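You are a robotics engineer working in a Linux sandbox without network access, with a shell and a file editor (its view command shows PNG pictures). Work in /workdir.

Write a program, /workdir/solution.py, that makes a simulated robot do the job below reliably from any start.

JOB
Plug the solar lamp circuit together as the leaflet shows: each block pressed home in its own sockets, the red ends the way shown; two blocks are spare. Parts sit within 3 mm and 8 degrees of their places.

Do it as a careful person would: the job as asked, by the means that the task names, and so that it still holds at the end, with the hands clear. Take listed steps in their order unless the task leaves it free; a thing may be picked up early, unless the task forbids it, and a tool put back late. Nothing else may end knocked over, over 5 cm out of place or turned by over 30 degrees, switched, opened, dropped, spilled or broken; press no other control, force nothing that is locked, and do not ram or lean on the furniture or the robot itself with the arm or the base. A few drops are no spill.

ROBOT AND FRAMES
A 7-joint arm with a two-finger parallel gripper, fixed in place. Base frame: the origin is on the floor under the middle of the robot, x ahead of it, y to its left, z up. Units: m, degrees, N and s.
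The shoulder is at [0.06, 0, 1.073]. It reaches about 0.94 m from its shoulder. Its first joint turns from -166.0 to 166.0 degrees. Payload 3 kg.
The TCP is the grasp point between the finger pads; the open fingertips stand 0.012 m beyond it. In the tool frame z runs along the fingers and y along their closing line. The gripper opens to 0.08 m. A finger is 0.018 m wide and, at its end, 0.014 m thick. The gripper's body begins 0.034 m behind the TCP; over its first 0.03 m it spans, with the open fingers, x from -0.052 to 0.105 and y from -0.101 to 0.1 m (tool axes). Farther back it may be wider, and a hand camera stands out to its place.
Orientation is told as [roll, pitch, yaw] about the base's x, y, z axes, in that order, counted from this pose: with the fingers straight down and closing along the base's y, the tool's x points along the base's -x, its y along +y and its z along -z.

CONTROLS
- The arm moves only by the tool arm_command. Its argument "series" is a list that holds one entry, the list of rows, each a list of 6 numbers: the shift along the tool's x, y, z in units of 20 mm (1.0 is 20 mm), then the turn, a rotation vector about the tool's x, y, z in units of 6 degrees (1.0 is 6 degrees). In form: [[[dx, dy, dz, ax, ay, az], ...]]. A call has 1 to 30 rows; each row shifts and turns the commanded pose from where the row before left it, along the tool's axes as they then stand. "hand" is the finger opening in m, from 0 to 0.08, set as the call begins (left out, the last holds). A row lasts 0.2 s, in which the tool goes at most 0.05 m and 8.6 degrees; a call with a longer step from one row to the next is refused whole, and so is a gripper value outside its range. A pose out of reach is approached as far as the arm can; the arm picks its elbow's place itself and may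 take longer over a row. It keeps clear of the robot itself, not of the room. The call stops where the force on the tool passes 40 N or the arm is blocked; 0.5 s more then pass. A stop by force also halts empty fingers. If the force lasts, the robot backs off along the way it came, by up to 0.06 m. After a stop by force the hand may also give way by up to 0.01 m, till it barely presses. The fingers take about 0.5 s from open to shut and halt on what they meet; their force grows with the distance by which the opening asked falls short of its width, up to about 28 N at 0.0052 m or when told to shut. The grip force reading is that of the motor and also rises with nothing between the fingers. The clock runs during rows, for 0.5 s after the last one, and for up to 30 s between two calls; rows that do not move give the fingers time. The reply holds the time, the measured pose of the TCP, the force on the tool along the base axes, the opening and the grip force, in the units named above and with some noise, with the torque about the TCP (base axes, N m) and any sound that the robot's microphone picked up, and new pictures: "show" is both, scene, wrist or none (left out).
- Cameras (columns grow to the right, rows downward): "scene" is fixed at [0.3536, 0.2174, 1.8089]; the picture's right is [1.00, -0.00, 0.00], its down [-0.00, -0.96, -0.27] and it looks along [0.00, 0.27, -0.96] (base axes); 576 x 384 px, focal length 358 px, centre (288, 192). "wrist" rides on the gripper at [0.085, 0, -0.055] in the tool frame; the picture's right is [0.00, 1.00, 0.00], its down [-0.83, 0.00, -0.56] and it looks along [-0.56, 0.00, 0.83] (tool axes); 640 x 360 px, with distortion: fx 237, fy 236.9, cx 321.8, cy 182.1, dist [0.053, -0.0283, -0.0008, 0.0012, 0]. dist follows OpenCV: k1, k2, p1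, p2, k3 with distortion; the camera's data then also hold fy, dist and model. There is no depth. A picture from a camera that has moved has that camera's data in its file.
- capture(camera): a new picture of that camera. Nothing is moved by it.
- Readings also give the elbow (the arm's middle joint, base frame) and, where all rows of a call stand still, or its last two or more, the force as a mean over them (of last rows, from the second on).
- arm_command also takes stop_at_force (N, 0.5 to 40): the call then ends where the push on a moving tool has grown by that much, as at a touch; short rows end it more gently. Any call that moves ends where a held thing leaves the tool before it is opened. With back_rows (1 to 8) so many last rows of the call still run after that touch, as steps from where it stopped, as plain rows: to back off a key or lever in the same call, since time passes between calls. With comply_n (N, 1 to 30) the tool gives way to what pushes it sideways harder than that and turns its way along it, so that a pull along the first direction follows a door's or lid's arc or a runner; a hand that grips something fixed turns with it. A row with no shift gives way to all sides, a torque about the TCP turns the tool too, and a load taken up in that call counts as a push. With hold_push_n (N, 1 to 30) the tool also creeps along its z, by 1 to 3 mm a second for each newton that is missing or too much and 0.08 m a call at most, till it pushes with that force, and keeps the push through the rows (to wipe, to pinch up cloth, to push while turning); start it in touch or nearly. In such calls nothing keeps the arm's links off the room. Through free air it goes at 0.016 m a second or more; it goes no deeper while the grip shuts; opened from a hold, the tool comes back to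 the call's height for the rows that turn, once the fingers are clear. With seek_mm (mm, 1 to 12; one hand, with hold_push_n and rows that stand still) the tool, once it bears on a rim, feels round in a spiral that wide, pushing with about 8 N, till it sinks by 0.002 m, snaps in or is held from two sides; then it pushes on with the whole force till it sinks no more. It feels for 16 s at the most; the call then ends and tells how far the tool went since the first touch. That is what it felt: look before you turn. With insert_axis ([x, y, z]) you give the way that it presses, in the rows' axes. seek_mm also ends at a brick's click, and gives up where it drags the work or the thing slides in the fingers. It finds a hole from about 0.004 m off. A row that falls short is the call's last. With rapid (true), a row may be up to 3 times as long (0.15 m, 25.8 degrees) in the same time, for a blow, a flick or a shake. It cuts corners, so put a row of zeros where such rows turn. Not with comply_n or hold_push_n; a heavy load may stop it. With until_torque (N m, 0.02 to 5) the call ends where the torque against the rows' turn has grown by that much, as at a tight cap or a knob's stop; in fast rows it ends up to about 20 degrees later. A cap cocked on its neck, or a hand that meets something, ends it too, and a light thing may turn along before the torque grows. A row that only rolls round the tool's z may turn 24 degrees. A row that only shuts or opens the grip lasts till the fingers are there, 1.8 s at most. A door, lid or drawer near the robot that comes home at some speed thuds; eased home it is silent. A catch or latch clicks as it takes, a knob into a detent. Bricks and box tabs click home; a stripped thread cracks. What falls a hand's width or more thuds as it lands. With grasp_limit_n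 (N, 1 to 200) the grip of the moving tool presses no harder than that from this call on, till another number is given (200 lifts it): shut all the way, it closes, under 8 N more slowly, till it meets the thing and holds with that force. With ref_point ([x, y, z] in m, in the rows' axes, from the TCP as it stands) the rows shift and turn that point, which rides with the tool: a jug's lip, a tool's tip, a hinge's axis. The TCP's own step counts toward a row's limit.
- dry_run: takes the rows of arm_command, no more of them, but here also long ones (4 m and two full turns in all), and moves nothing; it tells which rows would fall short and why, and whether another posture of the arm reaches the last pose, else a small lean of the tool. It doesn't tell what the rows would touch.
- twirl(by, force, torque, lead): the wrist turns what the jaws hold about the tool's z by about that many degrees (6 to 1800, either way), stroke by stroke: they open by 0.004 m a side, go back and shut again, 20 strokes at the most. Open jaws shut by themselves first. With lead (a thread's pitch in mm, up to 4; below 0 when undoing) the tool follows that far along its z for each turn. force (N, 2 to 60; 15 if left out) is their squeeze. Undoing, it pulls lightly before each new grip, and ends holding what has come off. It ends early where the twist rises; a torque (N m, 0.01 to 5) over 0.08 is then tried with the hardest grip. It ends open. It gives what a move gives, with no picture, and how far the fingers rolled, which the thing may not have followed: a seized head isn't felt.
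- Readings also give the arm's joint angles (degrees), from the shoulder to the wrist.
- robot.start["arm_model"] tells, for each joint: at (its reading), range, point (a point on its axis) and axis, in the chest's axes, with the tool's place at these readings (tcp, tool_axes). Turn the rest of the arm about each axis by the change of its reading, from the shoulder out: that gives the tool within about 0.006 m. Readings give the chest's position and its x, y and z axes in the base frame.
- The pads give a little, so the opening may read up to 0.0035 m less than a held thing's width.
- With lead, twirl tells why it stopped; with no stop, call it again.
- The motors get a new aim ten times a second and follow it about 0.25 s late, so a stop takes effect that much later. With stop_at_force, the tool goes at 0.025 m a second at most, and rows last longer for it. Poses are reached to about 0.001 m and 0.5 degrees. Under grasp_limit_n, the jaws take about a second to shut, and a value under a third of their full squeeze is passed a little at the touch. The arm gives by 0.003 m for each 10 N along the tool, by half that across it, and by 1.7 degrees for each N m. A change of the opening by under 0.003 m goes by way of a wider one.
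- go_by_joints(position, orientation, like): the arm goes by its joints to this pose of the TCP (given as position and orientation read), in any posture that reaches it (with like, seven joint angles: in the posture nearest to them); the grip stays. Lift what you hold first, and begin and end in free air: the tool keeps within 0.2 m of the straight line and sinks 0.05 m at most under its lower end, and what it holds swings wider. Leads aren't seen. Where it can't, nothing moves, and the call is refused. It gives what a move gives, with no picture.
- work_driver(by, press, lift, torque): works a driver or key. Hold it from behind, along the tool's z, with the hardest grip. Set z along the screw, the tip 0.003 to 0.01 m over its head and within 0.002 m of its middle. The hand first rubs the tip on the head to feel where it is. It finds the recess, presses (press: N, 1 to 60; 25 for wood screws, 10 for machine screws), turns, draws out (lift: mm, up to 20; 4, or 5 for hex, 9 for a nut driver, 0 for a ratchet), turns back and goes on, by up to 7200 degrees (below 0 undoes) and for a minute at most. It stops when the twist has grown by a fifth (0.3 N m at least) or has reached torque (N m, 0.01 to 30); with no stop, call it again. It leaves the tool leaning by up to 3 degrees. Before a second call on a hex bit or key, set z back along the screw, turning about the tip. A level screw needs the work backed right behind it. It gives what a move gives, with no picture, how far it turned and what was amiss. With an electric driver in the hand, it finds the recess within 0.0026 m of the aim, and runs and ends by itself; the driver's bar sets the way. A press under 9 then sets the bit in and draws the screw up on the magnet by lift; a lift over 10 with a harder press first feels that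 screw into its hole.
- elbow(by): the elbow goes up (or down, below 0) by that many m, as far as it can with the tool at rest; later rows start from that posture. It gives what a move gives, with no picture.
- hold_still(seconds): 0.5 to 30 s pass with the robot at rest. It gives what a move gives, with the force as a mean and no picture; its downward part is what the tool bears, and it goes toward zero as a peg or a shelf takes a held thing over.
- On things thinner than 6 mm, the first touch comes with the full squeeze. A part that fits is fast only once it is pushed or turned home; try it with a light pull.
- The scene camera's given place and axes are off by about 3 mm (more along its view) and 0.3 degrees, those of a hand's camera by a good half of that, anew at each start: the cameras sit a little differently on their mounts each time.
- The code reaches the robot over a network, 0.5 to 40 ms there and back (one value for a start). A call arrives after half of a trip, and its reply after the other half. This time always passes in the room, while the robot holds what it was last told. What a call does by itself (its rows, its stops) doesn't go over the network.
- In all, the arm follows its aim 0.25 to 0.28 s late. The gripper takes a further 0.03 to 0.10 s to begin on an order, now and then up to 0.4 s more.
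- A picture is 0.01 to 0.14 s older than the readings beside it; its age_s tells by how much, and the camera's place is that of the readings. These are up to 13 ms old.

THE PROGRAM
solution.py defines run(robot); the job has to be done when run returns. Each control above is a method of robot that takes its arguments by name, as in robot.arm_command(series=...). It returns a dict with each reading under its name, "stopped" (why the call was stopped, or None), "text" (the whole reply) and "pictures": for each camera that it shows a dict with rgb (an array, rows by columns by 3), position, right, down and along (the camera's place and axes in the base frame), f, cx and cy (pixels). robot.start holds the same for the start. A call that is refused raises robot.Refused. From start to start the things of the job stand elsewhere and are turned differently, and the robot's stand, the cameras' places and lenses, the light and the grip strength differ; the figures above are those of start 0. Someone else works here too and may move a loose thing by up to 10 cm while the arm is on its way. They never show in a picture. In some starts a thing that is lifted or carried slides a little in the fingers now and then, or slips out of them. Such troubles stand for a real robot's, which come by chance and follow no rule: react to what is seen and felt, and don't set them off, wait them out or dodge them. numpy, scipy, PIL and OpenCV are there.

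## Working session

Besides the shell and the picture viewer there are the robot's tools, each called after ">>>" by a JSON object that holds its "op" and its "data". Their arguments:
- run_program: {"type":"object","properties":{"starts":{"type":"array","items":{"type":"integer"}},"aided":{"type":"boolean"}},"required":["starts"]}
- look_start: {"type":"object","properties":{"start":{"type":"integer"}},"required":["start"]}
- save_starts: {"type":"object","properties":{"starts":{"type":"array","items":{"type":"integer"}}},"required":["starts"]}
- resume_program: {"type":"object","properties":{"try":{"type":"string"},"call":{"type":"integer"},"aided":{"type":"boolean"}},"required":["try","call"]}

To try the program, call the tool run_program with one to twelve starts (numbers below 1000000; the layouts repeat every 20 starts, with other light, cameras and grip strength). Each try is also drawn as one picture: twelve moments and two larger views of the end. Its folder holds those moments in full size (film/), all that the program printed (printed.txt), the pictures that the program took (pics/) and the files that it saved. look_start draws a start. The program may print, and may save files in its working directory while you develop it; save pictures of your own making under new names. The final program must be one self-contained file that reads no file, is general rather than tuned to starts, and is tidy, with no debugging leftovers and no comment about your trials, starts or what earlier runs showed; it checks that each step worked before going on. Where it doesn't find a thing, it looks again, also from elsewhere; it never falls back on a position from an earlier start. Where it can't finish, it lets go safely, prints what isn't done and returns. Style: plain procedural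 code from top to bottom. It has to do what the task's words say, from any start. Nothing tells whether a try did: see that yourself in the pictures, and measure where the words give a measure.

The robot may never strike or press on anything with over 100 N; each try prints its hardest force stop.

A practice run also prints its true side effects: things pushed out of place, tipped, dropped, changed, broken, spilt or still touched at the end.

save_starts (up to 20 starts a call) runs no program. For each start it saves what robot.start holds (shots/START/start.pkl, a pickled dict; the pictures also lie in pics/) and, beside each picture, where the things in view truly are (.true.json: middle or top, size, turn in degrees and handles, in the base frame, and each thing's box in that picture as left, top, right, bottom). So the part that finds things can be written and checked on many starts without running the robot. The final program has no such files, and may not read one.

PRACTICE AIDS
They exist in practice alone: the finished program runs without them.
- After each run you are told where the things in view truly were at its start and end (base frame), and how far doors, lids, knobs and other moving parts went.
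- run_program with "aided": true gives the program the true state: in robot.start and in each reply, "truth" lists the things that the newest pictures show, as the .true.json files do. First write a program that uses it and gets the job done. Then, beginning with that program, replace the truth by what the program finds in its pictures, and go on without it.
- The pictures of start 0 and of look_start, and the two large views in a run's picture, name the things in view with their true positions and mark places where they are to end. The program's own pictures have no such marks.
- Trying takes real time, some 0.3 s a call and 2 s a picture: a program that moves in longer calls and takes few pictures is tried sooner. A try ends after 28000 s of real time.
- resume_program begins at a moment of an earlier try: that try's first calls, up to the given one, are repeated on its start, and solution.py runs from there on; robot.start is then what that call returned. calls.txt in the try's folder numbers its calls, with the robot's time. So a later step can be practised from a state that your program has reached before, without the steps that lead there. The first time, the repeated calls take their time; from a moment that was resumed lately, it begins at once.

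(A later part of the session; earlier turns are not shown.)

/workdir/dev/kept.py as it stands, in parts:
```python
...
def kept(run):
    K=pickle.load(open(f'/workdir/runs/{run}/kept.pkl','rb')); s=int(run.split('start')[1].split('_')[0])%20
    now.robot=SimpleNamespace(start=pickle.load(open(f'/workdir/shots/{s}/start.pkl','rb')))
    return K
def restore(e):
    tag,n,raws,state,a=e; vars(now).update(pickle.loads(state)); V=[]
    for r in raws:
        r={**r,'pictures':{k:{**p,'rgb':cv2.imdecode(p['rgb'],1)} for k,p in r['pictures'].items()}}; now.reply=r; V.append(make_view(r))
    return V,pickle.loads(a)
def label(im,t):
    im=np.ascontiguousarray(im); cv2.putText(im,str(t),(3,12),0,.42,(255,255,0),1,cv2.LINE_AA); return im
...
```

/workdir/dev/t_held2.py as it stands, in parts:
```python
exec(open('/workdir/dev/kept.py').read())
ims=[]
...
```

```bash
cd /workdir; cat dev/g_plan.py; cat dev/z_debug.py dev/build.py dev/ed.py; ls runs/026_start38 runs/026_start38/film
```

```text
# ---------------------------------------------------------------- choosing grasps

PAD = plane_grid((7.5 * MM, 9 * MM), 1.5 * MM).reshape(-1, 3)[:, [0, 2, 1]] + Z * 1.5 * MM
RELEASE = 8 * MM
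# A block is let go this far above its rest in a rail, with its pins well in the groove.
RAIL_GAP = 4 * MM


def seats(kind, slot):
    """The poses of a block that is pressed home in a slot: one, or two if it has no red end."""
    x, y, yaw = slot
    return [join(now.panel, (np.array([x * MM, y * MM, HALF_HEIGHT]), turn(Z, yaw + flip)))
            for flip in ((0,) if SHAPES[kind].polar else (0, 180))]


def free_grasps(block, heights, closing, width, gap, asides):
    """The tool poses from which the fingers can shut on a block along a line, with what describes each."""
    along = place(block.pose, SHAPES[block.kind].tips) @ closing
    middle = block.pose[0] + closing * ((along.max() + along.min()) / 2 - block.pose[0] @ closing)
    lean, up, aside = (values.ravel() for values in np.meshgrid(np.arange(-65, 66, 5), np.arange(0, 16, 2.5), asides))
    upward = (Z - closing * closing[2]) / np.sqrt(1 - closing[2] ** 2)
    level = np.array([np.cross(upward, closing), closing, -upward]).T
    tools = middle + np.outer(up * MM, upward) + np.outer(aside * MM, level[:, 0]), level @ turn(Y, lean)
    opening = np.ptp(along) + 2 * gap
    points = hand_points(width, opening)
    free = np.flatnonzero(is_clear(heights, tools, points))
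    free = free[is_clear(heights, (tools[0][free] + upward * 0.015, tools[1][free]), points)]
    tools, held = take(tools, free), join(inverse(take(tools, free)), block.pose)
    cost = (lean[free] / 50) ** 2 + np.abs(aside[free]) / 20 + 0.6 * (gap < 4 * MM) + 3 * abs(closing[2])
    return [SimpleNamespace(tool=take(tools, k), held=take(held, k), width=width, opening=opening, upward=upward,
                            cost=cost[k], family=(*closing, lean[free[k]]), exact=True) for k in range(len(free))]


def within_reach(grasps, heights):
    """Those of these grasps that the arm can make, the best first."""
    families = {grasp.family: grasp.tool for grasp in sorted(grasps, key=lambda grasp: -grasp.cost)}
    spare = dict(zip(families, ease(heights, stack(families.values())) if families else []))
    for grasp in grasps:
        grasp.cost += max(0, 20 - spare[grasp.family]) / 20 + now.random.uniform(0, 0.15 * now.setbacks)
    return sorted((grasp for grasp in grasps if spare[grasp.family] > 2), key=lambda grasp: grasp.cost)


def grasps_of(block, heights):
    """The grasps flat on a block's sides or ends."""
    size, found = np.array([HALF_LENGTH, SHAPES[block.kind].half, HALF_HEIGHT]), []
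    for axis, sign, gap in itertools.product((0, 1), (1, -1), (6 * MM, 3 * MM)):
        closing = sign * block.pose[1][:, axis]
        grasps = abs(closing[2]) < 0.6 and free_grasps(block, heights, closing, 2 * size[axis], gap, (0, -4, 4, -7, 7, -10, 10))
        if grasps:
            shares = (np.abs(place(inverse(stack([grasp.held for grasp in grasps])), PAD)) < size).all(-1).mean(1)
            for grasp, share in zip(grasps, shares):
                grasp.cost += 0.3 * (axis == 0) - 3 * min(share, 0.8)
            found += [grasp for grasp, share in zip(grasps, shares) if share > 0.2]
    return within_reach(found, heights)


def pinches_of(block, heights):
    """Grasps across a block in any direction. It may turn as the fingers shut, so they only serve to move it."""
    skin, found = SHAPES[block.kind].faces[:, :3], []
    on_body = np.abs(skin[:, 2]) < HALF_HEIGHT + 0.1 * MM
    for yaw, roll in itertools.product(np.arange(0, 360, 10) + now.random.uniform(0, 10), (0, -20, 20)):
        grasps = free_grasps(block, heights, turn(Z, yaw) @ turn(X, roll) @ Y, 0.02, 4 * MM, (0, -4, 4, -8, 8))
        if not grasps:
            continue
        points = place(stack([grasp.held for grasp in grasps]), skin)
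        between = (np.abs(points[..., 0]) < 9 * MM) & (np.abs(points[..., 2] - MM) < 9 * MM)
        spots, off_body = [], 0
        for side in (-1, 1):
            out = np.where(between, side * points[..., 1], -1)
            touch = out > out.max(1, keepdims=True) - MM
            spots.append((points * touch[..., None]).sum(1) / touch.sum(1)[:, None])
            off_body = off_body + ~(touch & on_body).any(1)
        span = spots[1] - spots[0]
        slant = np.hypot(span[:, 0], span[:, 2]) / np.maximum(span[:, 1], MM)
        at_rim = np.max([np.maximum(np.abs(spot[:, 0]), spot[:, 2]) for spot in spots], 0)
        bulk = (between & on_body).mean(1)
        for k in np.flatnonzero((slant < 0.4) & (span[:, 1] > 0.012) & (bulk > 0.06)):
            grasps[k].cost += 4 * slant[k] + 0.4 * off_body[k] + at_rim[k] / (6 * MM) - 2 * bulk[k]
            grasps[k].exact, grasps[k].width = False, span[k, 1].round(3)
            found.append(grasps[k])
    return within_reach(sorted(found, key=lambda grasp: grasp.cost)[:6000], heights)


def into_slot(kind, slot, grasps, heights, slack):
    """Pairs of a grasp and a seat with which the block goes straight in, the best first."""
    pairs = []
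    for width, seat in itertools.product({grasp.width for grasp in grasps}, seats(kind, slot)):
        some = [grasp for grasp in grasps if grasp.width == width]
        tools = join(seat, inverse(stack([grasp.held for grasp in some])))
        clear = np.flatnonzero(is_clear(heights - slack * 1.5 * MM, tools, hand_points(width, width + RELEASE)))
        clear = clear[:300]
        pairs += [(some[k].cost + max(0, 25 - spare) / 25, some[k], seat)
                  for k, spare in zip(clear, ease(heights, take(tools, clear))) if spare > 6 - 4 * slack]
    return [pair[1:] for pair in sorted(pairs, key=lambda pair: pair[0])]


def free_spots(heights, on_rails):
    """Places with room round them, on the rails or on the level, and the cost of each; the best first."""
    if on_rails:
        spots = place(now.bench, [(x, (low[1] + high[1]) / 2, high[2]) for low, high in RAILS
                                  for x in np.linspace(low[0] + 0.02, high[0] - 0.02, 12)])
    else:
        spots = place(now.bench, plane_grid((0.5, 0.15), 0.01).reshape(-1, 3))
        spots[:, 2] = floor_under(spots)
    rings = np.vstack([turn(Z, np.arange(0, 360, 12)) @ X * radius for radius in (0.008, 0.015, 0.022, 0.029)])
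    room = above(heights, spots[:, None] + rings)
    spots = spots[(room.min(1) > -MM) & (on_rails | (room.max(1) < MM))]
    gap = np.min([np.linalg.norm(spots - block.pose[0], axis=1) for block in now.blocks] + [np.ones(len(spots))], 0)
    cost = 20 * np.maximum(0, 0.11 - gap) + (np.linalg.norm((spots - now.shoulder)[:, :2], axis=1) / 0.12 - 4.5) ** 2
    cost += 2 * np.linalg.norm(spots - now.panel[0], axis=1) + now.random.uniform(0, 0.2, len(spots))
    chosen = []
    for k in np.argsort(cost):
        if on_rails or len(chosen) < 10 and gap[k] > 0.05 and all(np.linalg.norm(spots[k] - spots[j]) > 0.05 for j in chosen):
            chosen.append(k)
    return spots[chosen], cost[chosen]


def onto_bench(kind, rests, grasps, heights, slack):
    """Yields pairs of a grasp and a pose on a free spot in one of these rests, roughly the best first.
    A block can't stand on its pins by itself, so that rest is in the groove of a rail."""
    on_rails = rests[0][2, 2] > 0.5
    spots, costs = free_spots(heights, on_rails)
    heights = heights - slack * 2 * MM
    yaws = now.bench[1] @ turn(Z, [0, 180] if on_rails else np.arange(0, 360, 20) + now.random.uniform(0, 20))
    tried = set()
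    points = {width: hand_points(width, width + RELEASE) for width in {grasp.width for grasp in grasps}}
    for grasp, number in itertools.product(grasps, range(len(rests))):
        if (grasp.family, number) in tried:
            continue
        depth = HALF_HEIGHT + RAIL_GAP if on_rails else -(SHAPES[kind].tips @ rests[number][2]).min()
        room = place(join((Z * depth, rests[number]), inverse(grasp.held)), points[grasp.width])[:, 2]
        room[-len(HAND):] += on_rails * 0.016
        if room.min() < CLEARANCE + (0.5 - 2 * slack) * MM:
            continue
        tried.add((grasp.family, number))
        poses = np.repeat(spots + Z * depth, len(yaws), 0), np.tile(yaws @ rests[number], (len(spots), 1, 1))
        tools = join(poses, inverse(grasp.held))
        clear = np.flatnonzero(is_clear(heights, tools, points[grasp.width]))
        spare = ease(heights, take(tools, clear))
        spin = np.abs(lean_and_spin(take(tools, clear))[1] - lean_and_spin(grasp.tool)[1]) if len(clear) else 0
        cost = np.repeat(costs, len(yaws))[clear] + np.maximum(0, 35 - spare) / 12 + spin / 300
        for k in [k for k in np.argsort(cost) if spare[k] > 8 - 5 * slack][:3 if on_rails else 24:1 if on_rails else 3]:
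            yield grasp, take(poses, clear[k])


def ways_on(kind, slot, rot, grasps, heights, any_way=True, slack=0):
    """Yields a grasp, where it takes a block that now is turned so, and whether that is its slot; the best first.
    A block that can't go straight in is stood in a rail, one on its top is laid down first, and a last resort
    is to move it as it lies to where there is more room. With slack, the margins are a little smaller."""
    exact = all(grasp.exact for grasp in grasps)
    if slot and exact:
        yield from ((grasp, seat, True) for grasp, seat in into_slot(kind, slot, grasps, heights, slack))
    nearest = RESTS[np.argsort(-RESTS[:, 2] @ rot[2])]
    lying = nearest[nearest[:, 2, 2] < 0.5]
    choices = [RESTS[:1]] * int(exact or rot[2, 2] > 0.9) + [RESTS[2:]] * int(exact and rot[2, 2] < -0.5)
    for rests in choices + [lying[:1], lying[1:]] * any_way:
        yield from ((grasp, pose, False) for grasp, pose in onto_bench(kind, rests, grasps, heights, slack))


def plans_for(block, slot, tight=False, without=()):
    """Yields the grasps with which a block can be brought on its way, the best first."""
    roomy = height_map([block, *without])
    heights = height_map([block, *without], 0.004, True) if tight else roomy
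    for source in np.roll([grasps_of, pinches_of], now.setbacks // 2):
        yield from ways_on(block.kind, slot, block.pose[1], source(block, heights), roomy)


def shifts_for(block, heights):
    """Level shifts along which a block can slide to where it has more room, the best first."""
    spot, tight = block.pose[0], height_map([block], 0.004, True)
    skin = place(block.pose, SHAPES[block.kind].faces[:, :3] * 0.9)
    shifts = np.arange(1, 31)[:, None, None] * 2 * MM * (turn(Z, np.arange(0, 360, 10)) @ X)
    free = (above(tight, skin + shifts[:, :, None]).min(-1) > 0) & (floor_under(spot + 1.3 * shifts) == floor_under(spot))
    shifts = shifts[9:][np.logical_and.accumulate(free)[9:]]
    around = plane_grid((0.036, 0.036), 0.004).reshape(-1, 3) + spot * [1, 1, 0] + Z * floor_under(spot)
    crowding = (above(heights, around + shifts[:, None]) < -MM).mean(1) + np.linalg.norm(shifts, axis=1)
    return sorted(shifts[np.argsort(crowding)[:60:5]], key=lambda shift: not grasps_of(shifted(block, shift), heights))


def shifted(block, shift):
    return SimpleNamespace(kind=block.kind, pose=(block.pose[0] + shift, block.pose[1]))


def drags_of(block):
    """Yields a tool pose with the shut fingertips on a block's top, and a shift that the hand can make from there."""
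    heights, skin = height_map([block]), place(block.pose, SHAPES[block.kind].faces[:, :3])
    top = skin[skin[:, 2] > skin[:, 2].max() - MM]
    lean, spin, spot = (values.ravel() for values in np.meshgrid(range(-40, 41, 10), range(0, 360, 15), range(0, len(top), 5)))
    rot = turn(Z, spin) @ turn(Y, lean) @ FINGERS_DOWN
    lowest = np.outer(-np.sign(lean), 9 * MM * X) + 12 * MM * Z
    tools = top[spot] - (rot @ lowest[..., None])[..., 0], rot
    cost = np.abs(lean) / 40 + np.linalg.norm(top[spot] - top.mean(0), axis=1) / 0.006 + now.random.uniform(0, 0.2, len(spot))
    for shift in shifts_for(block, heights):
        clear = np.argsort(cost)
        for part in np.linspace(0, 1, 6):
            clear = clear[is_clear(heights, (tools[0][clear] + part * shift, rot[clear]), hand_points(0, 0))]
        for k in clear[:200][ease(heights, take(tools, clear[:200])) > 8][:2]:
            yield take(tools, k), shift


def leads_on(kind, slot, pose, heights):
    """Whether a block that is put down so can be brought nearer to its slot with the next grasp."""
    block = SimpleNamespace(kind=kind, pose=pose)
    return pose[1][2, 2] > 0.5 or any(ways_on(kind, slot, pose[1], grasps_of(block, heights), heights, any_way=False))


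import pickle, time, traceback
_OUT = open('log.txt', 'w'); _KEPT = []; _T0 = time.process_time()
np.set_printoptions(suppress=True, linewidth=200)
def trace(*a):
    print(f"[{_N[0]} {now.reply['clock']:.0f}s]", *[np.round(x, 3 if np.abs(x).max() < 1 else 1) if isinstance(x, (np.ndarray, float, np.floating)) else x for x in a], file=_OUT, flush=True)
_N = [0]
class _Robot:
    def __init__(s, r): s.r = r; s.start = r.start; s.Refused = r.Refused
    def __getattr__(s, n):
        def f(**k):
            _N[0] += 1; reply = getattr(s.r, n)(**k); reply['n'] = _N[0]
            h = reply.get('heard')
            if h and h != 'snap': trace('HEARD', h)
            return reply
        return f
_make_view = make_view
def make_view(reply, camera='wrist'):
    v = _make_view(reply, camera)
    r = {k: x for k, x in reply.items() if k not in ('pictures', 'text', 'arm_model')}
    r['pictures'] = {camera: {**reply['pictures'][camera], 'rgb': cv2.imencode('.jpg', reply['pictures'][camera]['rgb'], [cv2.IMWRITE_JPEG_QUALITY, 98, cv2.IMWRITE_JPEG_SAMPLING_FACTOR, cv2.IMWRITE_JPEG_SAMPLING_FACTOR_444])[1]}}
    v.raw = r
    return v
def _state(): return pickle.dumps({k: x for k, x in vars(now).items() if k not in ('robot', 'reply')})
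def keep(tag, views, *a):
    _KEPT.append((tag, _N[0], [v.raw for v in (views if isinstance(views, list) else [views])], _state(), pickle.dumps(a)))
_run = run
def run(robot):
    try: _run(_Robot(robot))
    except Exception: trace('CRASH', traceback.format_exc()); raise
    finally:
        trace('END cpu', round(time.process_time() - _T0), 'left', len(steps_left())); pickle.dump(_KEPT, open('kept.pkl', 'wb'))
import glob,sys,re
src=''.join(open(f).read() for f in sorted(glob.glob('/workdir/dev/[a-h]_*.py')))
if 'final' in sys.argv: src=''.join(l for l in src.splitlines(True) if not re.match(r'\s*(trace|keep)\(',l))
else: src+=open('/workdir/dev/z_debug.py').read()
compile(src,'s','exec'); open('/workdir/solution.py','w').write(src); print(len(src.splitlines()),'lines')
def sub(f,a,b,n=1):
    s=open(f).read(); assert s.count(a)==n,(f,a,s.count(a)); open(f,'w').write(s.replace(a,b))
def between(f,a,b,new):
    s=open(f).read(); i=s.index(a); j=s.index(b,i) if b else len(s); open(f,'w').write(s[:i]+new+s[j:])
A,B,C,D,E,F,G,H=['/workdir/dev/'+n+'.py' for n in 'a_base b_cam c_scene d_blocks e_room f_look g_plan h_job'.split()]
runs/026_start38:
calls.txt
film
film.png
kept.pkl
log.txt
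pics
printed.txt
solution.py

runs/026_start38/film:
00_0s.png
01_36s.png
02_87s.png
03_129s.png
04_187s.png
05_234s.png
06_332s.png
07_411s.png
08_564s.png
09_779s.png
10_870s.png
11_995s.png
```

View /workdir/runs/026_start38/film.png

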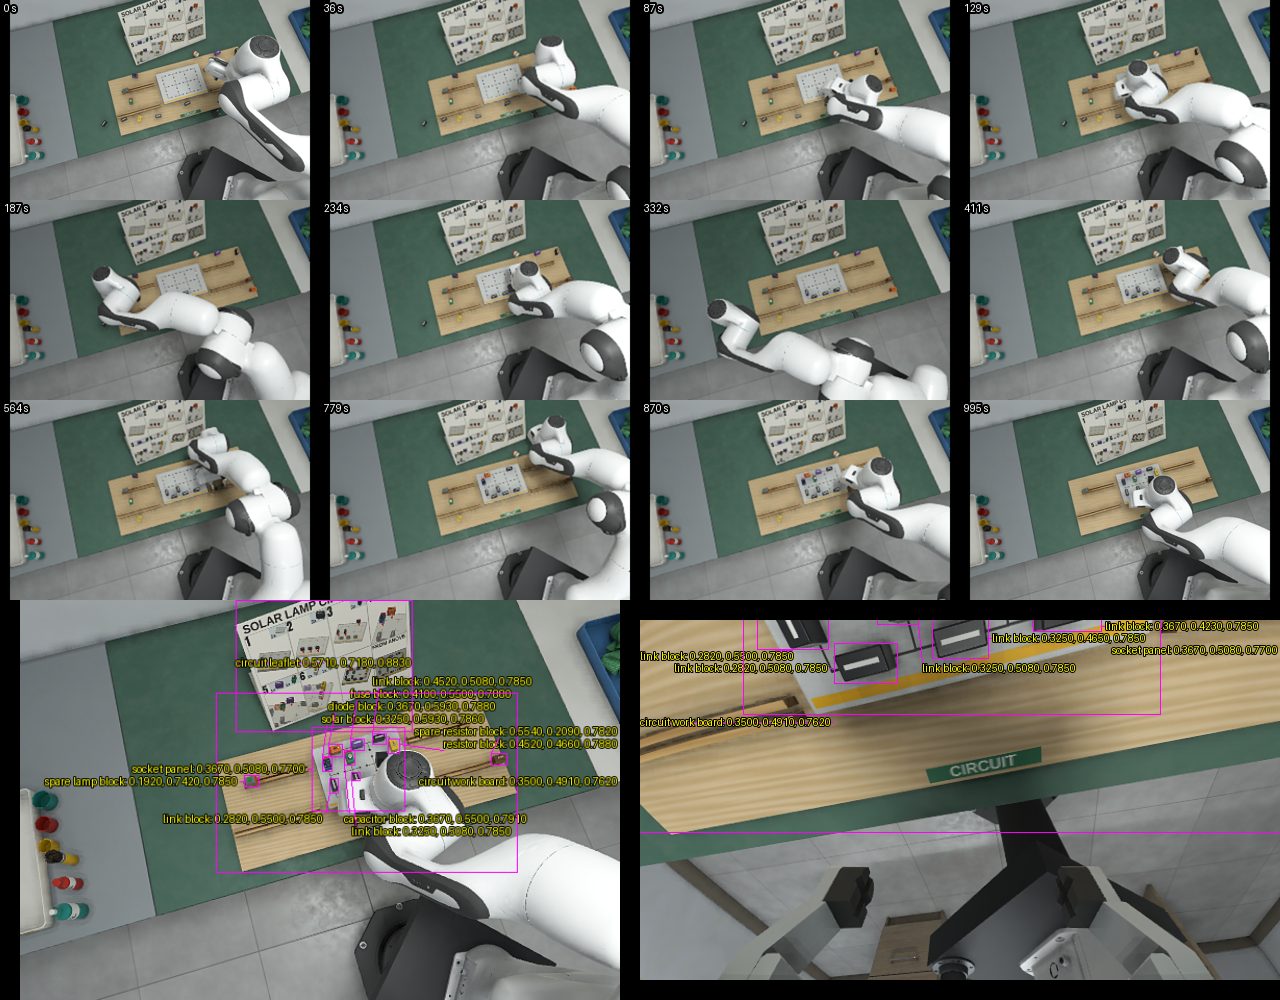

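View /workdir/runs/026_start39/film.png

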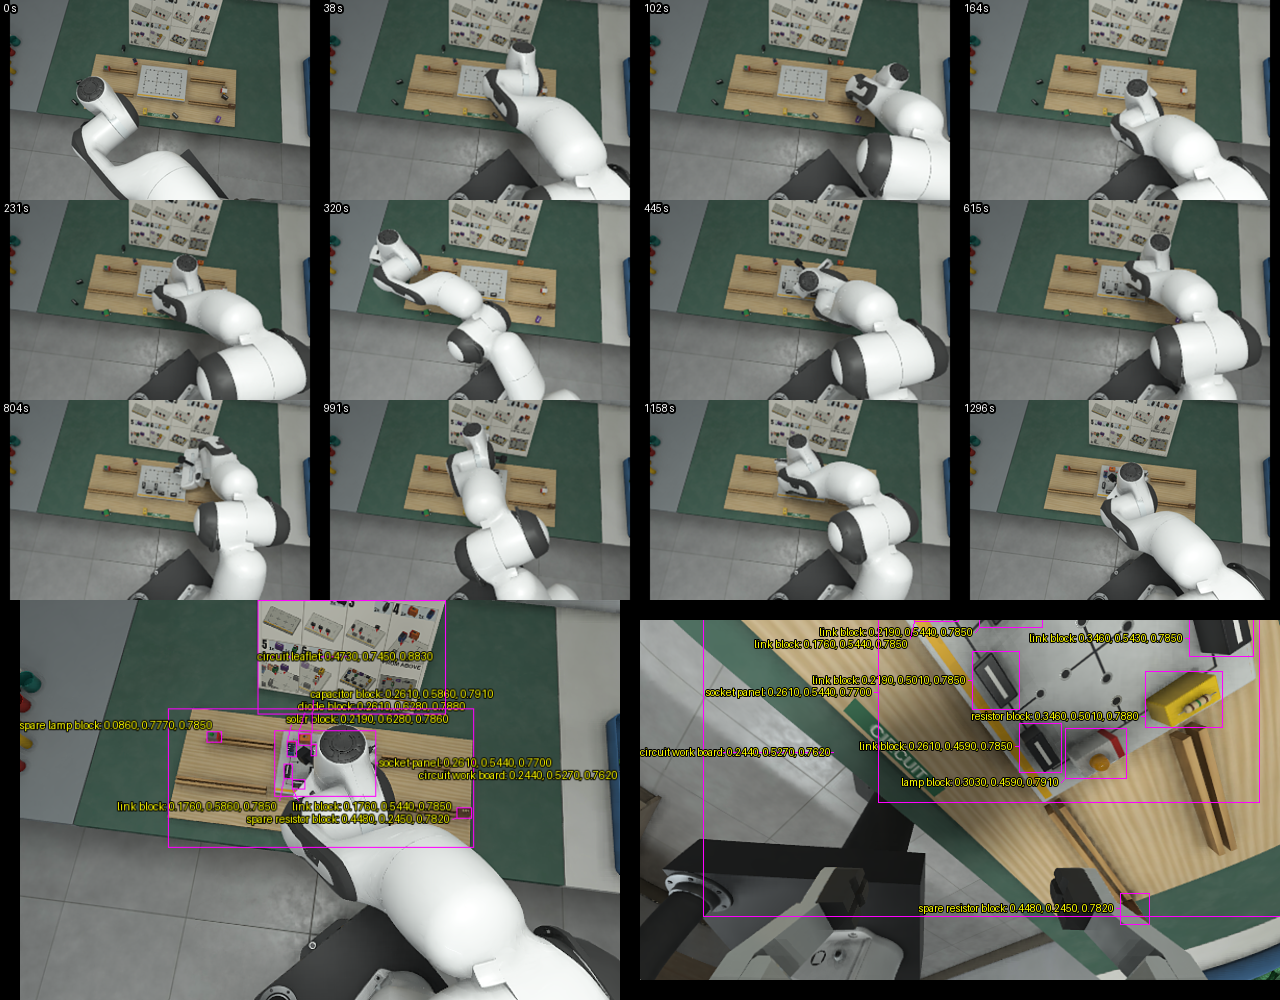

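```bash
cd /workdir; cat dev/kept.py dev/lg.sh dev/sm.py; grep -n "short\|SETBACK\|deliver" runs/026_start39/log.txt | sed -n 1,140p | cut -c1-170
```

```text
exec(open('/workdir/dev/t_blk.py').read())
def kept(run):
    K=pickle.load(open(f'/workdir/runs/{run}/kept.pkl','rb')); s=int(run.split('start')[1].split('_')[0])%20
    now.robot=SimpleNamespace(start=pickle.load(open(f'/workdir/shots/{s}/start.pkl','rb')))
    return K
def restore(e):
    tag,n,raws,state,a=e; vars(now).update(pickle.loads(state)); V=[]
    for r in raws:
        r={**r,'pictures':{k:{**p,'rgb':cv2.imdecode(p['rgb'],1)} for k,p in r['pictures'].items()}}; now.reply=r; V.append(make_view(r))
    return V,pickle.loads(a)
def label(im,t):
    im=np.ascontiguousarray(im); cv2.putText(im,str(t),(3,12),0,.42,(255,255,0),1,cv2.LINE_AA); return im
def fitted(kind,pose): return SimpleNamespace(kind=kind,pose=pose)
#!/bin/bash
# usage: lg.sh run [from] [to]
grep -v "sighted\|\] panel\|stopped stopped in row .*changed by\|left over\|\] load" /workdir/runs/$1/log.txt | awk -F'[][ ]' -v a=${2:-0} -v b=${3:-99999} '$2>=a && $2<=b' | sed 's/np.int64//; s/  */ /g' | cut -c1-150
import sys,re,glob
for pat in sys.argv[1:]:
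  for r in sorted(glob.glob(f'/workdir/runs/{pat}*')):
    print('==',r.split('/')[-1]); o=''; last=None; n=0
    for l in open(r+'/log.txt'):
        w=l.split()
        if l==last or len(w)<3: continue
        last=l
        if w[2] in('SETBACK','CRASH','HEARD','END','gone') or w[2:4]==['no','route'] or (w[2]=='stopped' and 'changed by' not in l and 'sank' not in l and 'snap' not in l):
            n+=1
            if n<20 or w[2]=='END': print(' ',re.sub(' +',' ',l.strip())[:120])
        if w[2]=='grip' and 'False' in w: o+=' p'
        if w[2]=='deliver': o+=' '+w[3][:4]+('S' if 'True' in w else 'R' if re.search(r' 1\.? *\] [\d.]+$',l) else 'L')+'%.0f'%float(w[-1])
        elif w[2]=='short': o+=':%.0f'%float(re.findall(r'\[([^\]]*)\]',l)[1].split()[2])
    print(o[:700])
41:[44 112s] deliver link True [-0.06  -0.06   0.011] [0. 0. 1.] 5.3
49:[53 128s] short link [-0.5 -0.1  0.3] True : the force on the tool changed b
50:[53 128s] short link [-0.5 -0.1  0.3] True : the force on the tool changed b
64:[73 165s] deliver link True [ 0.    -0.06   0.011] [0. 0. 1.] 4.9
72:[80 177s] short link [-0.3 -0.5 12. ] False  the force on the tool changed by
74:[81 179s] short link [-0.3  0.   0.3] True  it sank and bears again, or is h
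87:[101 224s] deliver link True [ 0.06  -0.06   0.011] [0. 0. 1.] 4.7
95:[110 241s] short link [ 0.6 -0.5  0.3] True : the force on the tool changed b
96:[110 241s] short link [ 0.6 -0.5  0.3] True : the force on the tool changed b
108:[130 281s] deliver link True [-0.09  -0.03   0.011] [0. 0. 1.] 0.244
116:[138 300s] short link [0.5 0.2 0. ] True : the force on the tool changed b
117:[138 300s] short link [0.5 0.2 0. ] True : the force on the tool changed b
129:[159 339s] deliver link True [-0.03  -0.03   0.011] [0. 0. 1.] 14.0
137:[166 353s] short link [-0.1  0.3  0.4] True : the force on the tool changed b
138:[166 353s] short link [-0.1  0.3  0.4] True : the force on the tool changed b
150:[188 392s] deliver link False [0.09  0.04  0.015] [-1.  0.  0.] 25.6
152:[194 407s] short link [-0.5 -1.2  0.4] True : the force on the tool changed b
158:[207 431s] SETBACK the link block isn't where it was
164:[217 456s] SETBACK the link block isn't where it was
172:[233 499s] deliver link False [0.08  0.05  0.015] [-1.  0.  0.] 20.0
174:[239 510s] short link [-0.1 -1.1 -0.7] True : the force on the tool changed b
184:[259 545s] deliver link True [0.06  0.06  0.011] [0. 0. 1.] 59.5
192:[268 564s] short link [-1.3 -0.1 -0.2] False : the force on the tool changed b
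193:[268 564s] short link [-1.3 -0.1 -0.2] False : the force on the tool changed b
195:[269 565s] short link [-1.1 -0.6 -0.2] False  the force on the tool changed by
196:[269 565s] short link [-1.1 -0.6 -0.2] False  the force on the tool changed by
202:[274 575s] short link [-0.6 -0.7 -0.3] False : the force on the tool changed b
203:[274 575s] short link [-0.6 -0.7 -0.3] False : the force on the tool changed b
204:[275 576s] short link [-0.8  0.2 -0.2] False None
205:[275 576s] short link [-0.8  0.2 -0.2] False None
211:[280 586s] short link [-0.2 -0.  -0.2] False : the force on the tool changed b
212:[280 586s] short link [-0.2 -0.  -0.2] False : the force on the tool changed b
214:[281 588s] short link [-0.4 -0.1 -0.2] False  the force on the tool changed by
215:[281 588s] short link [-0.4 -0.1 -0.2] False  the force on the tool changed by
216:[282 590s] SETBACK the link block doesn't go in
217:[284 592s] deliver link False [0.09  0.04  0.015] [-1.  0.  0.] 30.3
219:[289 608s] short link [-0.7 -0.2  0.5] False : the force on the tool changed b
226:[304 636s] SETBACK the link block isn't where it was
232:[314 657s] SETBACK the link block isn't where it was
241:[331 694s] deliver link False [ 0.16  -0.01  -0.007] [-1.  0.  0.] 20.0
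243:[336 707s] short link [ 0.7 -0.3 -0.3] False : the force on the tool changed b
252:[355 742s] deliver link False [0.06  0.05  0.015] [-1.  0.  0.] 0.555
254:[360 754s] short link [-0.4  0.4  0.6] False : the force on the tool changed b
263:[378 785s] deliver link True [0.061 0.06  0.011] [0. 0. 1.] 59.6
271:[389 810s] short link [-0.3 -0.2  0.8] True : the force on the tool changed b
272:[389 810s] short link [-0.3 -0.2  0.8] True : the force on the tool changed b
284:[412 860s] deliver diode True [-0.059  0.059  0.011] [0. 0. 1.] 0.556
292:[420 874s] short diode [ 0.2  0.3 -0.1] True : the force on the tool changed b
293:[420 874s] short diode [ 0.2  0.3 -0.1] True : the force on the tool changed b
305:[440 918s] deliver solar True [-0.089  0.029  0.011] [0. 0. 1.] 0.93
313:[448 935s] short solar [ 0.5  0.1 13.5] False  the force on the tool changed by
315:[449 938s] short solar [0.1 0.  1.6] True  it sank and bears again, or is h
327:[472 982s] deliver fuse True [0.    0.059 0.011] [0. 0. 1.] 10.4
328:[474 984s] dry would fall short: row 10, 11, 12, 13, 14, 15, 16, 17 (row 10: joint 1 at its end (1 is at the shoulder); short by 0.015 m and 5.0 degrees; another post
336:[481 1000s] short fuse [ 0.3  0.  -0.3] True : the force on the tool changed b
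337:[481 1000s] short fuse [ 0.3  0.  -0.3] True : the force on the tool changed b
349:[504 1045s] deliver capacitor False [ 0.17  -0.01  -0.013] [0. 1. 0.] 2.1
351:[510 1060s] short capacitor [ 0.6 -0.1  0. ] True : the force on the tool changed b
360:[529 1093s] deliver capacitor False [ 0.176 -0.08   0.009] [0. 0. 1.] 63.0
367:[537 1107s] short capacitor [ 0.9 -0.5  9.5] True  the force on the tool changed by
369:[538 1114s] short capacitor [ 3.2  1.7 -3.4] True  it sank and bears again, or is h
378:[556 1146s] deliver capacitor True [-0.03   0.029  0.011] [0. 0. 1.] 0.667
386:[564 1161s] short capacitor [ 0.5  0.4 -0.1] True : the force on the tool changed b
387:[564 1161s] short capacitor [ 0.5  0.4 -0.1] True : the force on the tool changed b
399:[585 1201s] deliver lamp True [ 0.091 -0.03   0.011] [0. 0. 1.] 64.7
407:[593 1217s] short lamp [ 0.5  0.1 -0.9] True : the force on the tool changed b
408:[593 1217s] short lamp [ 0.5  0.1 -0.9] True : the force on the tool changed b
420:[613 1254s] deliver resistor True [0.09  0.029 0.011] [0. 0. 1.] 0.663
428:[622 1270s] short resistor [-0.6  0.2  0.5] True : the force on the tool changed b
429:[622 1270s] short resistor [-0.6  0.2  0.5] True : the force on the tool changed b
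```

```bash
cd /workdir; ls runs/026_start38/pics | tail -5; ls runs/026_start39/pics | tail -5; python3 - <<'E'
import glob,cv2,numpy as np
rows=[]
for r in ('026_start38','026_start39'):
    f=sorted(glob.glob(f'runs/{r}/pics/*wrist*.png'))[-3:]
    print(f)
    rows.append(np.hstack([cv2.imread(x) for x in f]))
cv2.imwrite('pics/a.png',np.vstack(rows))
E
```

```text
535_wrist.png
538_wrist.json
538_wrist.png
541_wrist.json
541_wrist.png
686_wrist.png
689_wrist.json
689_wrist.png
693_wrist.json
693_wrist.png
['runs/026_start38/pics/535_wrist.png', 'runs/026_start38/pics/538_wrist.png', 'runs/026_start38/pics/541_wrist.png']
['runs/026_start39/pics/686_wrist.png', 'runs/026_start39/pics/689_wrist.png', 'runs/026_start39/pics/693_wrist.png']
```

View /workdir/pics/a.png

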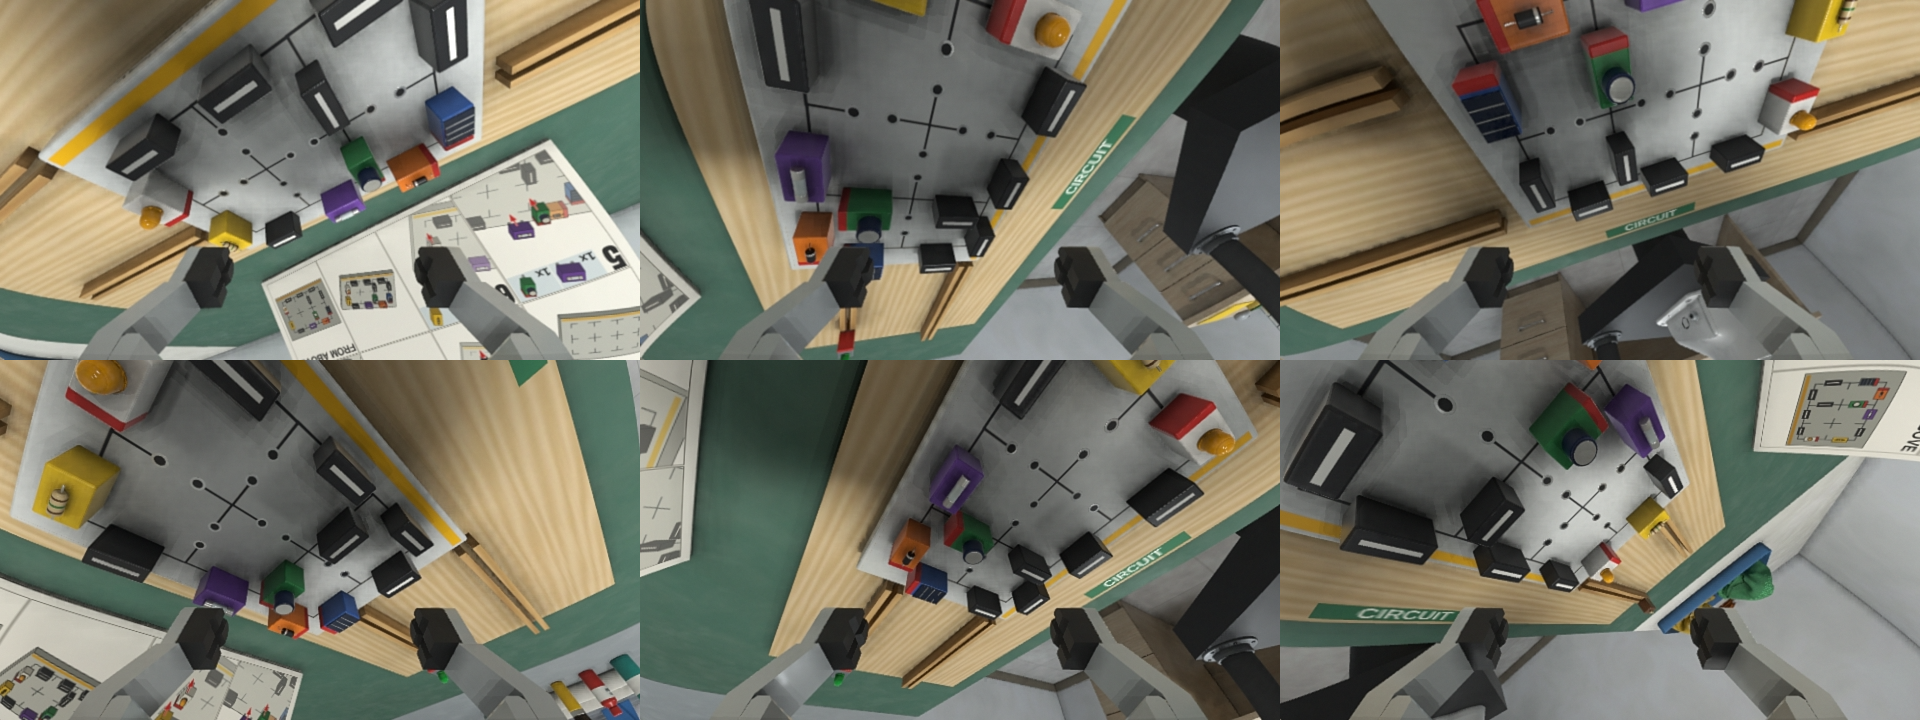

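```bash
cd /workdir; dev/lg.sh 026_start39 180 290; sed -n 262,284p runs/026_start39/calls.txt | cut -c1-220; ls runs/026_start39/pics | sed -n 1,400p | tr '\n' ' ' | grep -o "[0-9]*_wrist.png" | tr '\n' ' '
```

```text
[181 380s] grasp True [ -0.7 0.7 0. -25. ] 0.026 [2.1 0. 4.5] -2.2
[181 380s] hover link 7.5 2034 [-0.595 -0.358 0. ]
[186 389s] grip link True -25 0.014 0.014 40.0 [-0.25 -0.125 -0.372]
[188 392s] held link 58 [-0.1 -0.4 1. ] far 8 [ 0.9 -0.6 3.5]
[188 392s] deliver link False [0.09 0.04 0.015] [-1. 0. 0.] 25.6
[194 407s] short link [-0.5 -1.2 0.4] True : the force on the tool changed b
[204 422s] inspected link 5.8 [0.09 0.042 0.015] [-1. -0. 0.] 78.8
[207 431s] grasp True [-0.9 -0.5 -0. 55. ] 0.026 [-2.1 -0. 10. ] -0.727
[207 431s] hover link -1.4 1280 [0.115 0.949 0. ]
[207 431s] SETBACK the link block isn't where it was
[215 445s] inspected link 5.6 [0.09 0.042 0.015] [-1. -0. 0.] 54.6
[217 456s] grasp True [-0.9 -0.5 -0. 55. ] 0.026 [-2.1 0. 10. ] -0.581
[217 456s] hover link -1.9 1279 [0.2 1.2 0. ]
[217 456s] SETBACK the link block isn't where it was
[224 469s] inspected link 6.7 [0.09 0.042 0.015] [-1. -0. 0.] -52.1
[227 489s] grasp False [ 0.9 -0.4 0. -20. ] 0.042 [ 0.9 -4.2 2.3] 0.323
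[227 489s] hover link 8.1 3521 [0.629 0.912 0. ]
[231 496s] grip link False -20 0.025 0.024 40.2 [ 0.55 0.937 -0.112]
[233 499s] deliver link False [0.08 0.05 0.015] [-1. 0. 0.] 20.0
[239 510s] short link [-0.1 -1.1 -0.7] True : the force on the tool changed b
[250 528s] inspected link 4.1 [0.084 0.049 0.015] [-1. 0. 0.] -170.7
[253 536s] grasp True [ -1. -0. -0. -30.] 0.026 [-3.6 -0. 7.8] -1.5
[253 536s] hover link 6.4 2183 [-0.294 -0.759 0. ]
[257 542s] grip link True -30 0.014 0.014 39.5 [0.024 0.46 0.146]
[259 545s] held link 50 [ 0.1 -0.3 0.8] far 15 [ 1. 0.3 14.2]
[259 545s] deliver link True [0.06 0.06 0.011] [0. 0. 1.] 59.5
[262 553s] held link 55 [ 0.1 -0.3 0.6] far 4 [-0.2 -0.3 -6.4]
[264 557s] held link 53 [ 0. -0.3 0.5] far 7 [ 0.8 0.5 14.8]
[268 564s] short link [-1.3 -0.1 -0.2] False : the force on the tool changed b
[268 564s] short link [-1.3 -0.1 -0.2] False : the force on the tool changed b
[269 565s] short link [-1.1 -0.6 -0.2] False the force on the tool changed by
[269 565s] short link [-1.1 -0.6 -0.2] False the force on the tool changed by
[271 569s] held link 54 [ 0.1 -0.3 0.5] far -8 [-0.5 0.7 -2.9]
[274 575s] short link [-0.6 -0.7 -0.3] False : the force on the tool changed b
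[274 575s] short link [-0.6 -0.7 -0.3] False : the force on the tool changed b
[275 576s] short link [-0.8 0.2 -0.2] False None
[275 576s] short link [-0.8 0.2 -0.2] False None
[277 580s] held link 54 [ 0. -0.3 0.5] far 8 [-0. -0.5 -6.9]
[280 586s] short link [-0.2 -0. -0.2] False : the force on the tool changed b
[280 586s] short link [-0.2 -0. -0.2] False : the force on the tool changed b
[281 588s] short link [-0.4 -0.1 -0.2] False the force on the tool changed by
[281 588s] short link [-0.4 -0.1 -0.2] False the force on the tool changed by
[282 590s] SETBACK the link block doesn't go in
[284 592s] deliver link False [0.09 0.04 0.015] [-1. 0. 0.] 30.3
[289 608s] short link [-0.7 -0.2 0.5] False : the force on the tool changed b
262 552.9 s arm_command
263 554.8 s arm_command
264 557.1 s arm_command
265 558.8 s arm_command
266 559.9 s arm_command
267 561.0 s arm_command
268 563.8 s arm_command
269 565.3 s arm_command
270 567.8 s arm_command
271 568.9 s arm_command
272 570.6 s arm_command
273 571.9 s arm_command
274 574.8 s arm_command
275 576.5 s arm_command
276 579.1 s arm_command
277 580.2 s arm_command
278 581.9 s arm_command
279 583.2 s arm_command
280 586.2 s arm_command
281 587.6 s arm_command
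282 590.1 s arm_command
283 591.4 s arm_command
284 592.5 s arm_command
000_wrist.png 002_wrist.png 005_wrist.png 007_wrist.png 010_wrist.png 012_wrist.png 016_wrist.png 020_wrist.png 023_wrist.png 025_wrist.png 028_wrist.png 030_wrist.png 033_wrist.png 035_wrist.png 038_wrist.png 041_wrist.png 044_wrist.png 046_wrist.png 049_wrist.png 057_wrist.png 059_wrist.png 062_wrist.png 069_wrist.png 074_wrist.png 076_wrist.png 079_wrist.png 082_wrist.png 085_wrist.png 093_wrist.png 095_wrist.png 097_wrist.png 103_wrist.png 108_wrist.png 110_wrist.png 112_wrist.png 115_wrist.png 118_wrist.png 126_wrist.png 128_wrist.png 131_wrist.png 137_wrist.png 142_wrist.png 144_wrist.png 146_wrist.png 149_wrist.png 152_wrist.png 159_wrist.png 163_wrist.png 165_wrist.png 169_wrist.png 174_wrist.png 177_wrist.png 179_wrist.png 181_wrist.png 185_wrist.png 192_wrist.png 194_wrist.png 196_wrist.png 200_wrist.png 205_wrist.png 207_wrist.png 210_wrist.png 212_wrist.png 216_wrist.png 223_wrist.png 226_wrist.png 236_wrist.png 238_wrist.png 240_wrist.png 244_wrist.png 248_wrist.png 250_wrist.png 252_wrist.png 255_wrist.png 258_wrist.png 260_wrist.png 262_wrist.png 266_wrist.png 273_wrist.png 276_wrist.png 285_wrist.png 287_wrist.png 291_wrist.png 294_wrist.png 300_wrist.png 303_wrist.png 306_wrist.png 313_wrist.png 319_wrist.png 327_wrist.png 329_wrist.png 338_wrist.png 341_wrist.png 344_wrist.png 348_wrist.png 351_wrist.png 353_wrist.png 356_wrist.png 359_wrist.png 362_wrist.png 366_wrist.png 368_wrist.png 370_wrist.png 377_wrist.png 379_wrist.png 387_wrist.png 390_wrist.png 392_wrist.png 395_wrist.png 402_wrist.png 404_wrist.png 412_wrist.png 416_wrist.png 418_wrist.png 420_wrist.png 426_wrist.png 430_wrist.png 432_wrist.png 439_wrist.png 443_wrist.png 445_wrist.png 448_wrist.png 452_wrist.png 456_wrist.png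 462_wrist.png 465_wrist.png 467_wrist.png 471_wrist.png 475_wrist.png 477_wrist.png 481_wrist.png 483_wrist.png 485_wrist.png 491_wrist.png 494_wrist.png 496_wrist.png 501_wrist.png 506_wrist.png 509_wrist.png 512_wrist.png 515_wrist.png 518_wrist.png 524_wrist.png 528_wrist.png 531_wrist.png 535_wrist.png 539_wrist.png 542_wrist.png 544_wrist.png 548_wrist.png 551_wrist.png 558_wrist.png 561_wrist.png 569_wrist.png 571_wrist.png 573_wrist.png 576_wrist.png 583_wrist.png 586_wrist.png 589_wrist.png 598_wrist.png 600_wrist.png 602_wrist.png 604_wrist.png 611_wrist.png 613_wrist.png 615_wrist.png 621_wrist.png 625_wrist.png 628_wrist.png 631_wrist.png 633_wrist.png 635_wrist.png 641_wrist.png 643_wrist.png 645_wrist.png 650_wrist.png 655_wrist.png 657_wrist.png 659_wrist.png 661_wrist.png 664_wrist.png 670_wrist.png 672_wrist.png 674_wrist.png 680_wrist.png 684_wrist.png 686_wrist.png 689_wrist.png 693_wrist.png 
```

```bash
cd /workdir; cat dev/t_held2.py | head -30; python3 - <<'E'
exec(open('/workdir/dev/kept.py').read())
K=kept('026_start39')
ims=[]
for e in K:
    if 250<=e[1]<=290 and e[0] in('held','hover') or 378<=e[1]<=392 and e[0] in ('held','snapped'):
        V,a=restore(e)
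        ims.append(label(V[0].rgb[120:330,200:440].repeat(2,0).repeat(2,1),(e[0],e[1])))
print(len(ims))
while len(ims)%4: ims.append(ims[0]*0)
cv2.imwrite('pics/a.png',np.vstack([np.hstack(ims[i:i+4]) for i in range(0,len(ims),4)])[...,::-1])
E
```

```text
exec(open('/workdir/dev/kept.py').read())
ims=[]
for run in sys.argv[1].split(','):
  for e in kept(run):
    if e[0]=='held' and (len(sys.argv)<3 or str(e[1]) in sys.argv[2].split(',')):
        (v,),(kind,before,pose,far)=restore(e)
        ims.append(label(draw(v,fitted(kind,join(v.tool,pose)),65,2.2),e[1]))
        ims.append(label(draw(v,fitted(kind,join(v.tool,far)),65,2.2),'far'))
sheet(ims[:16],4)
10
```

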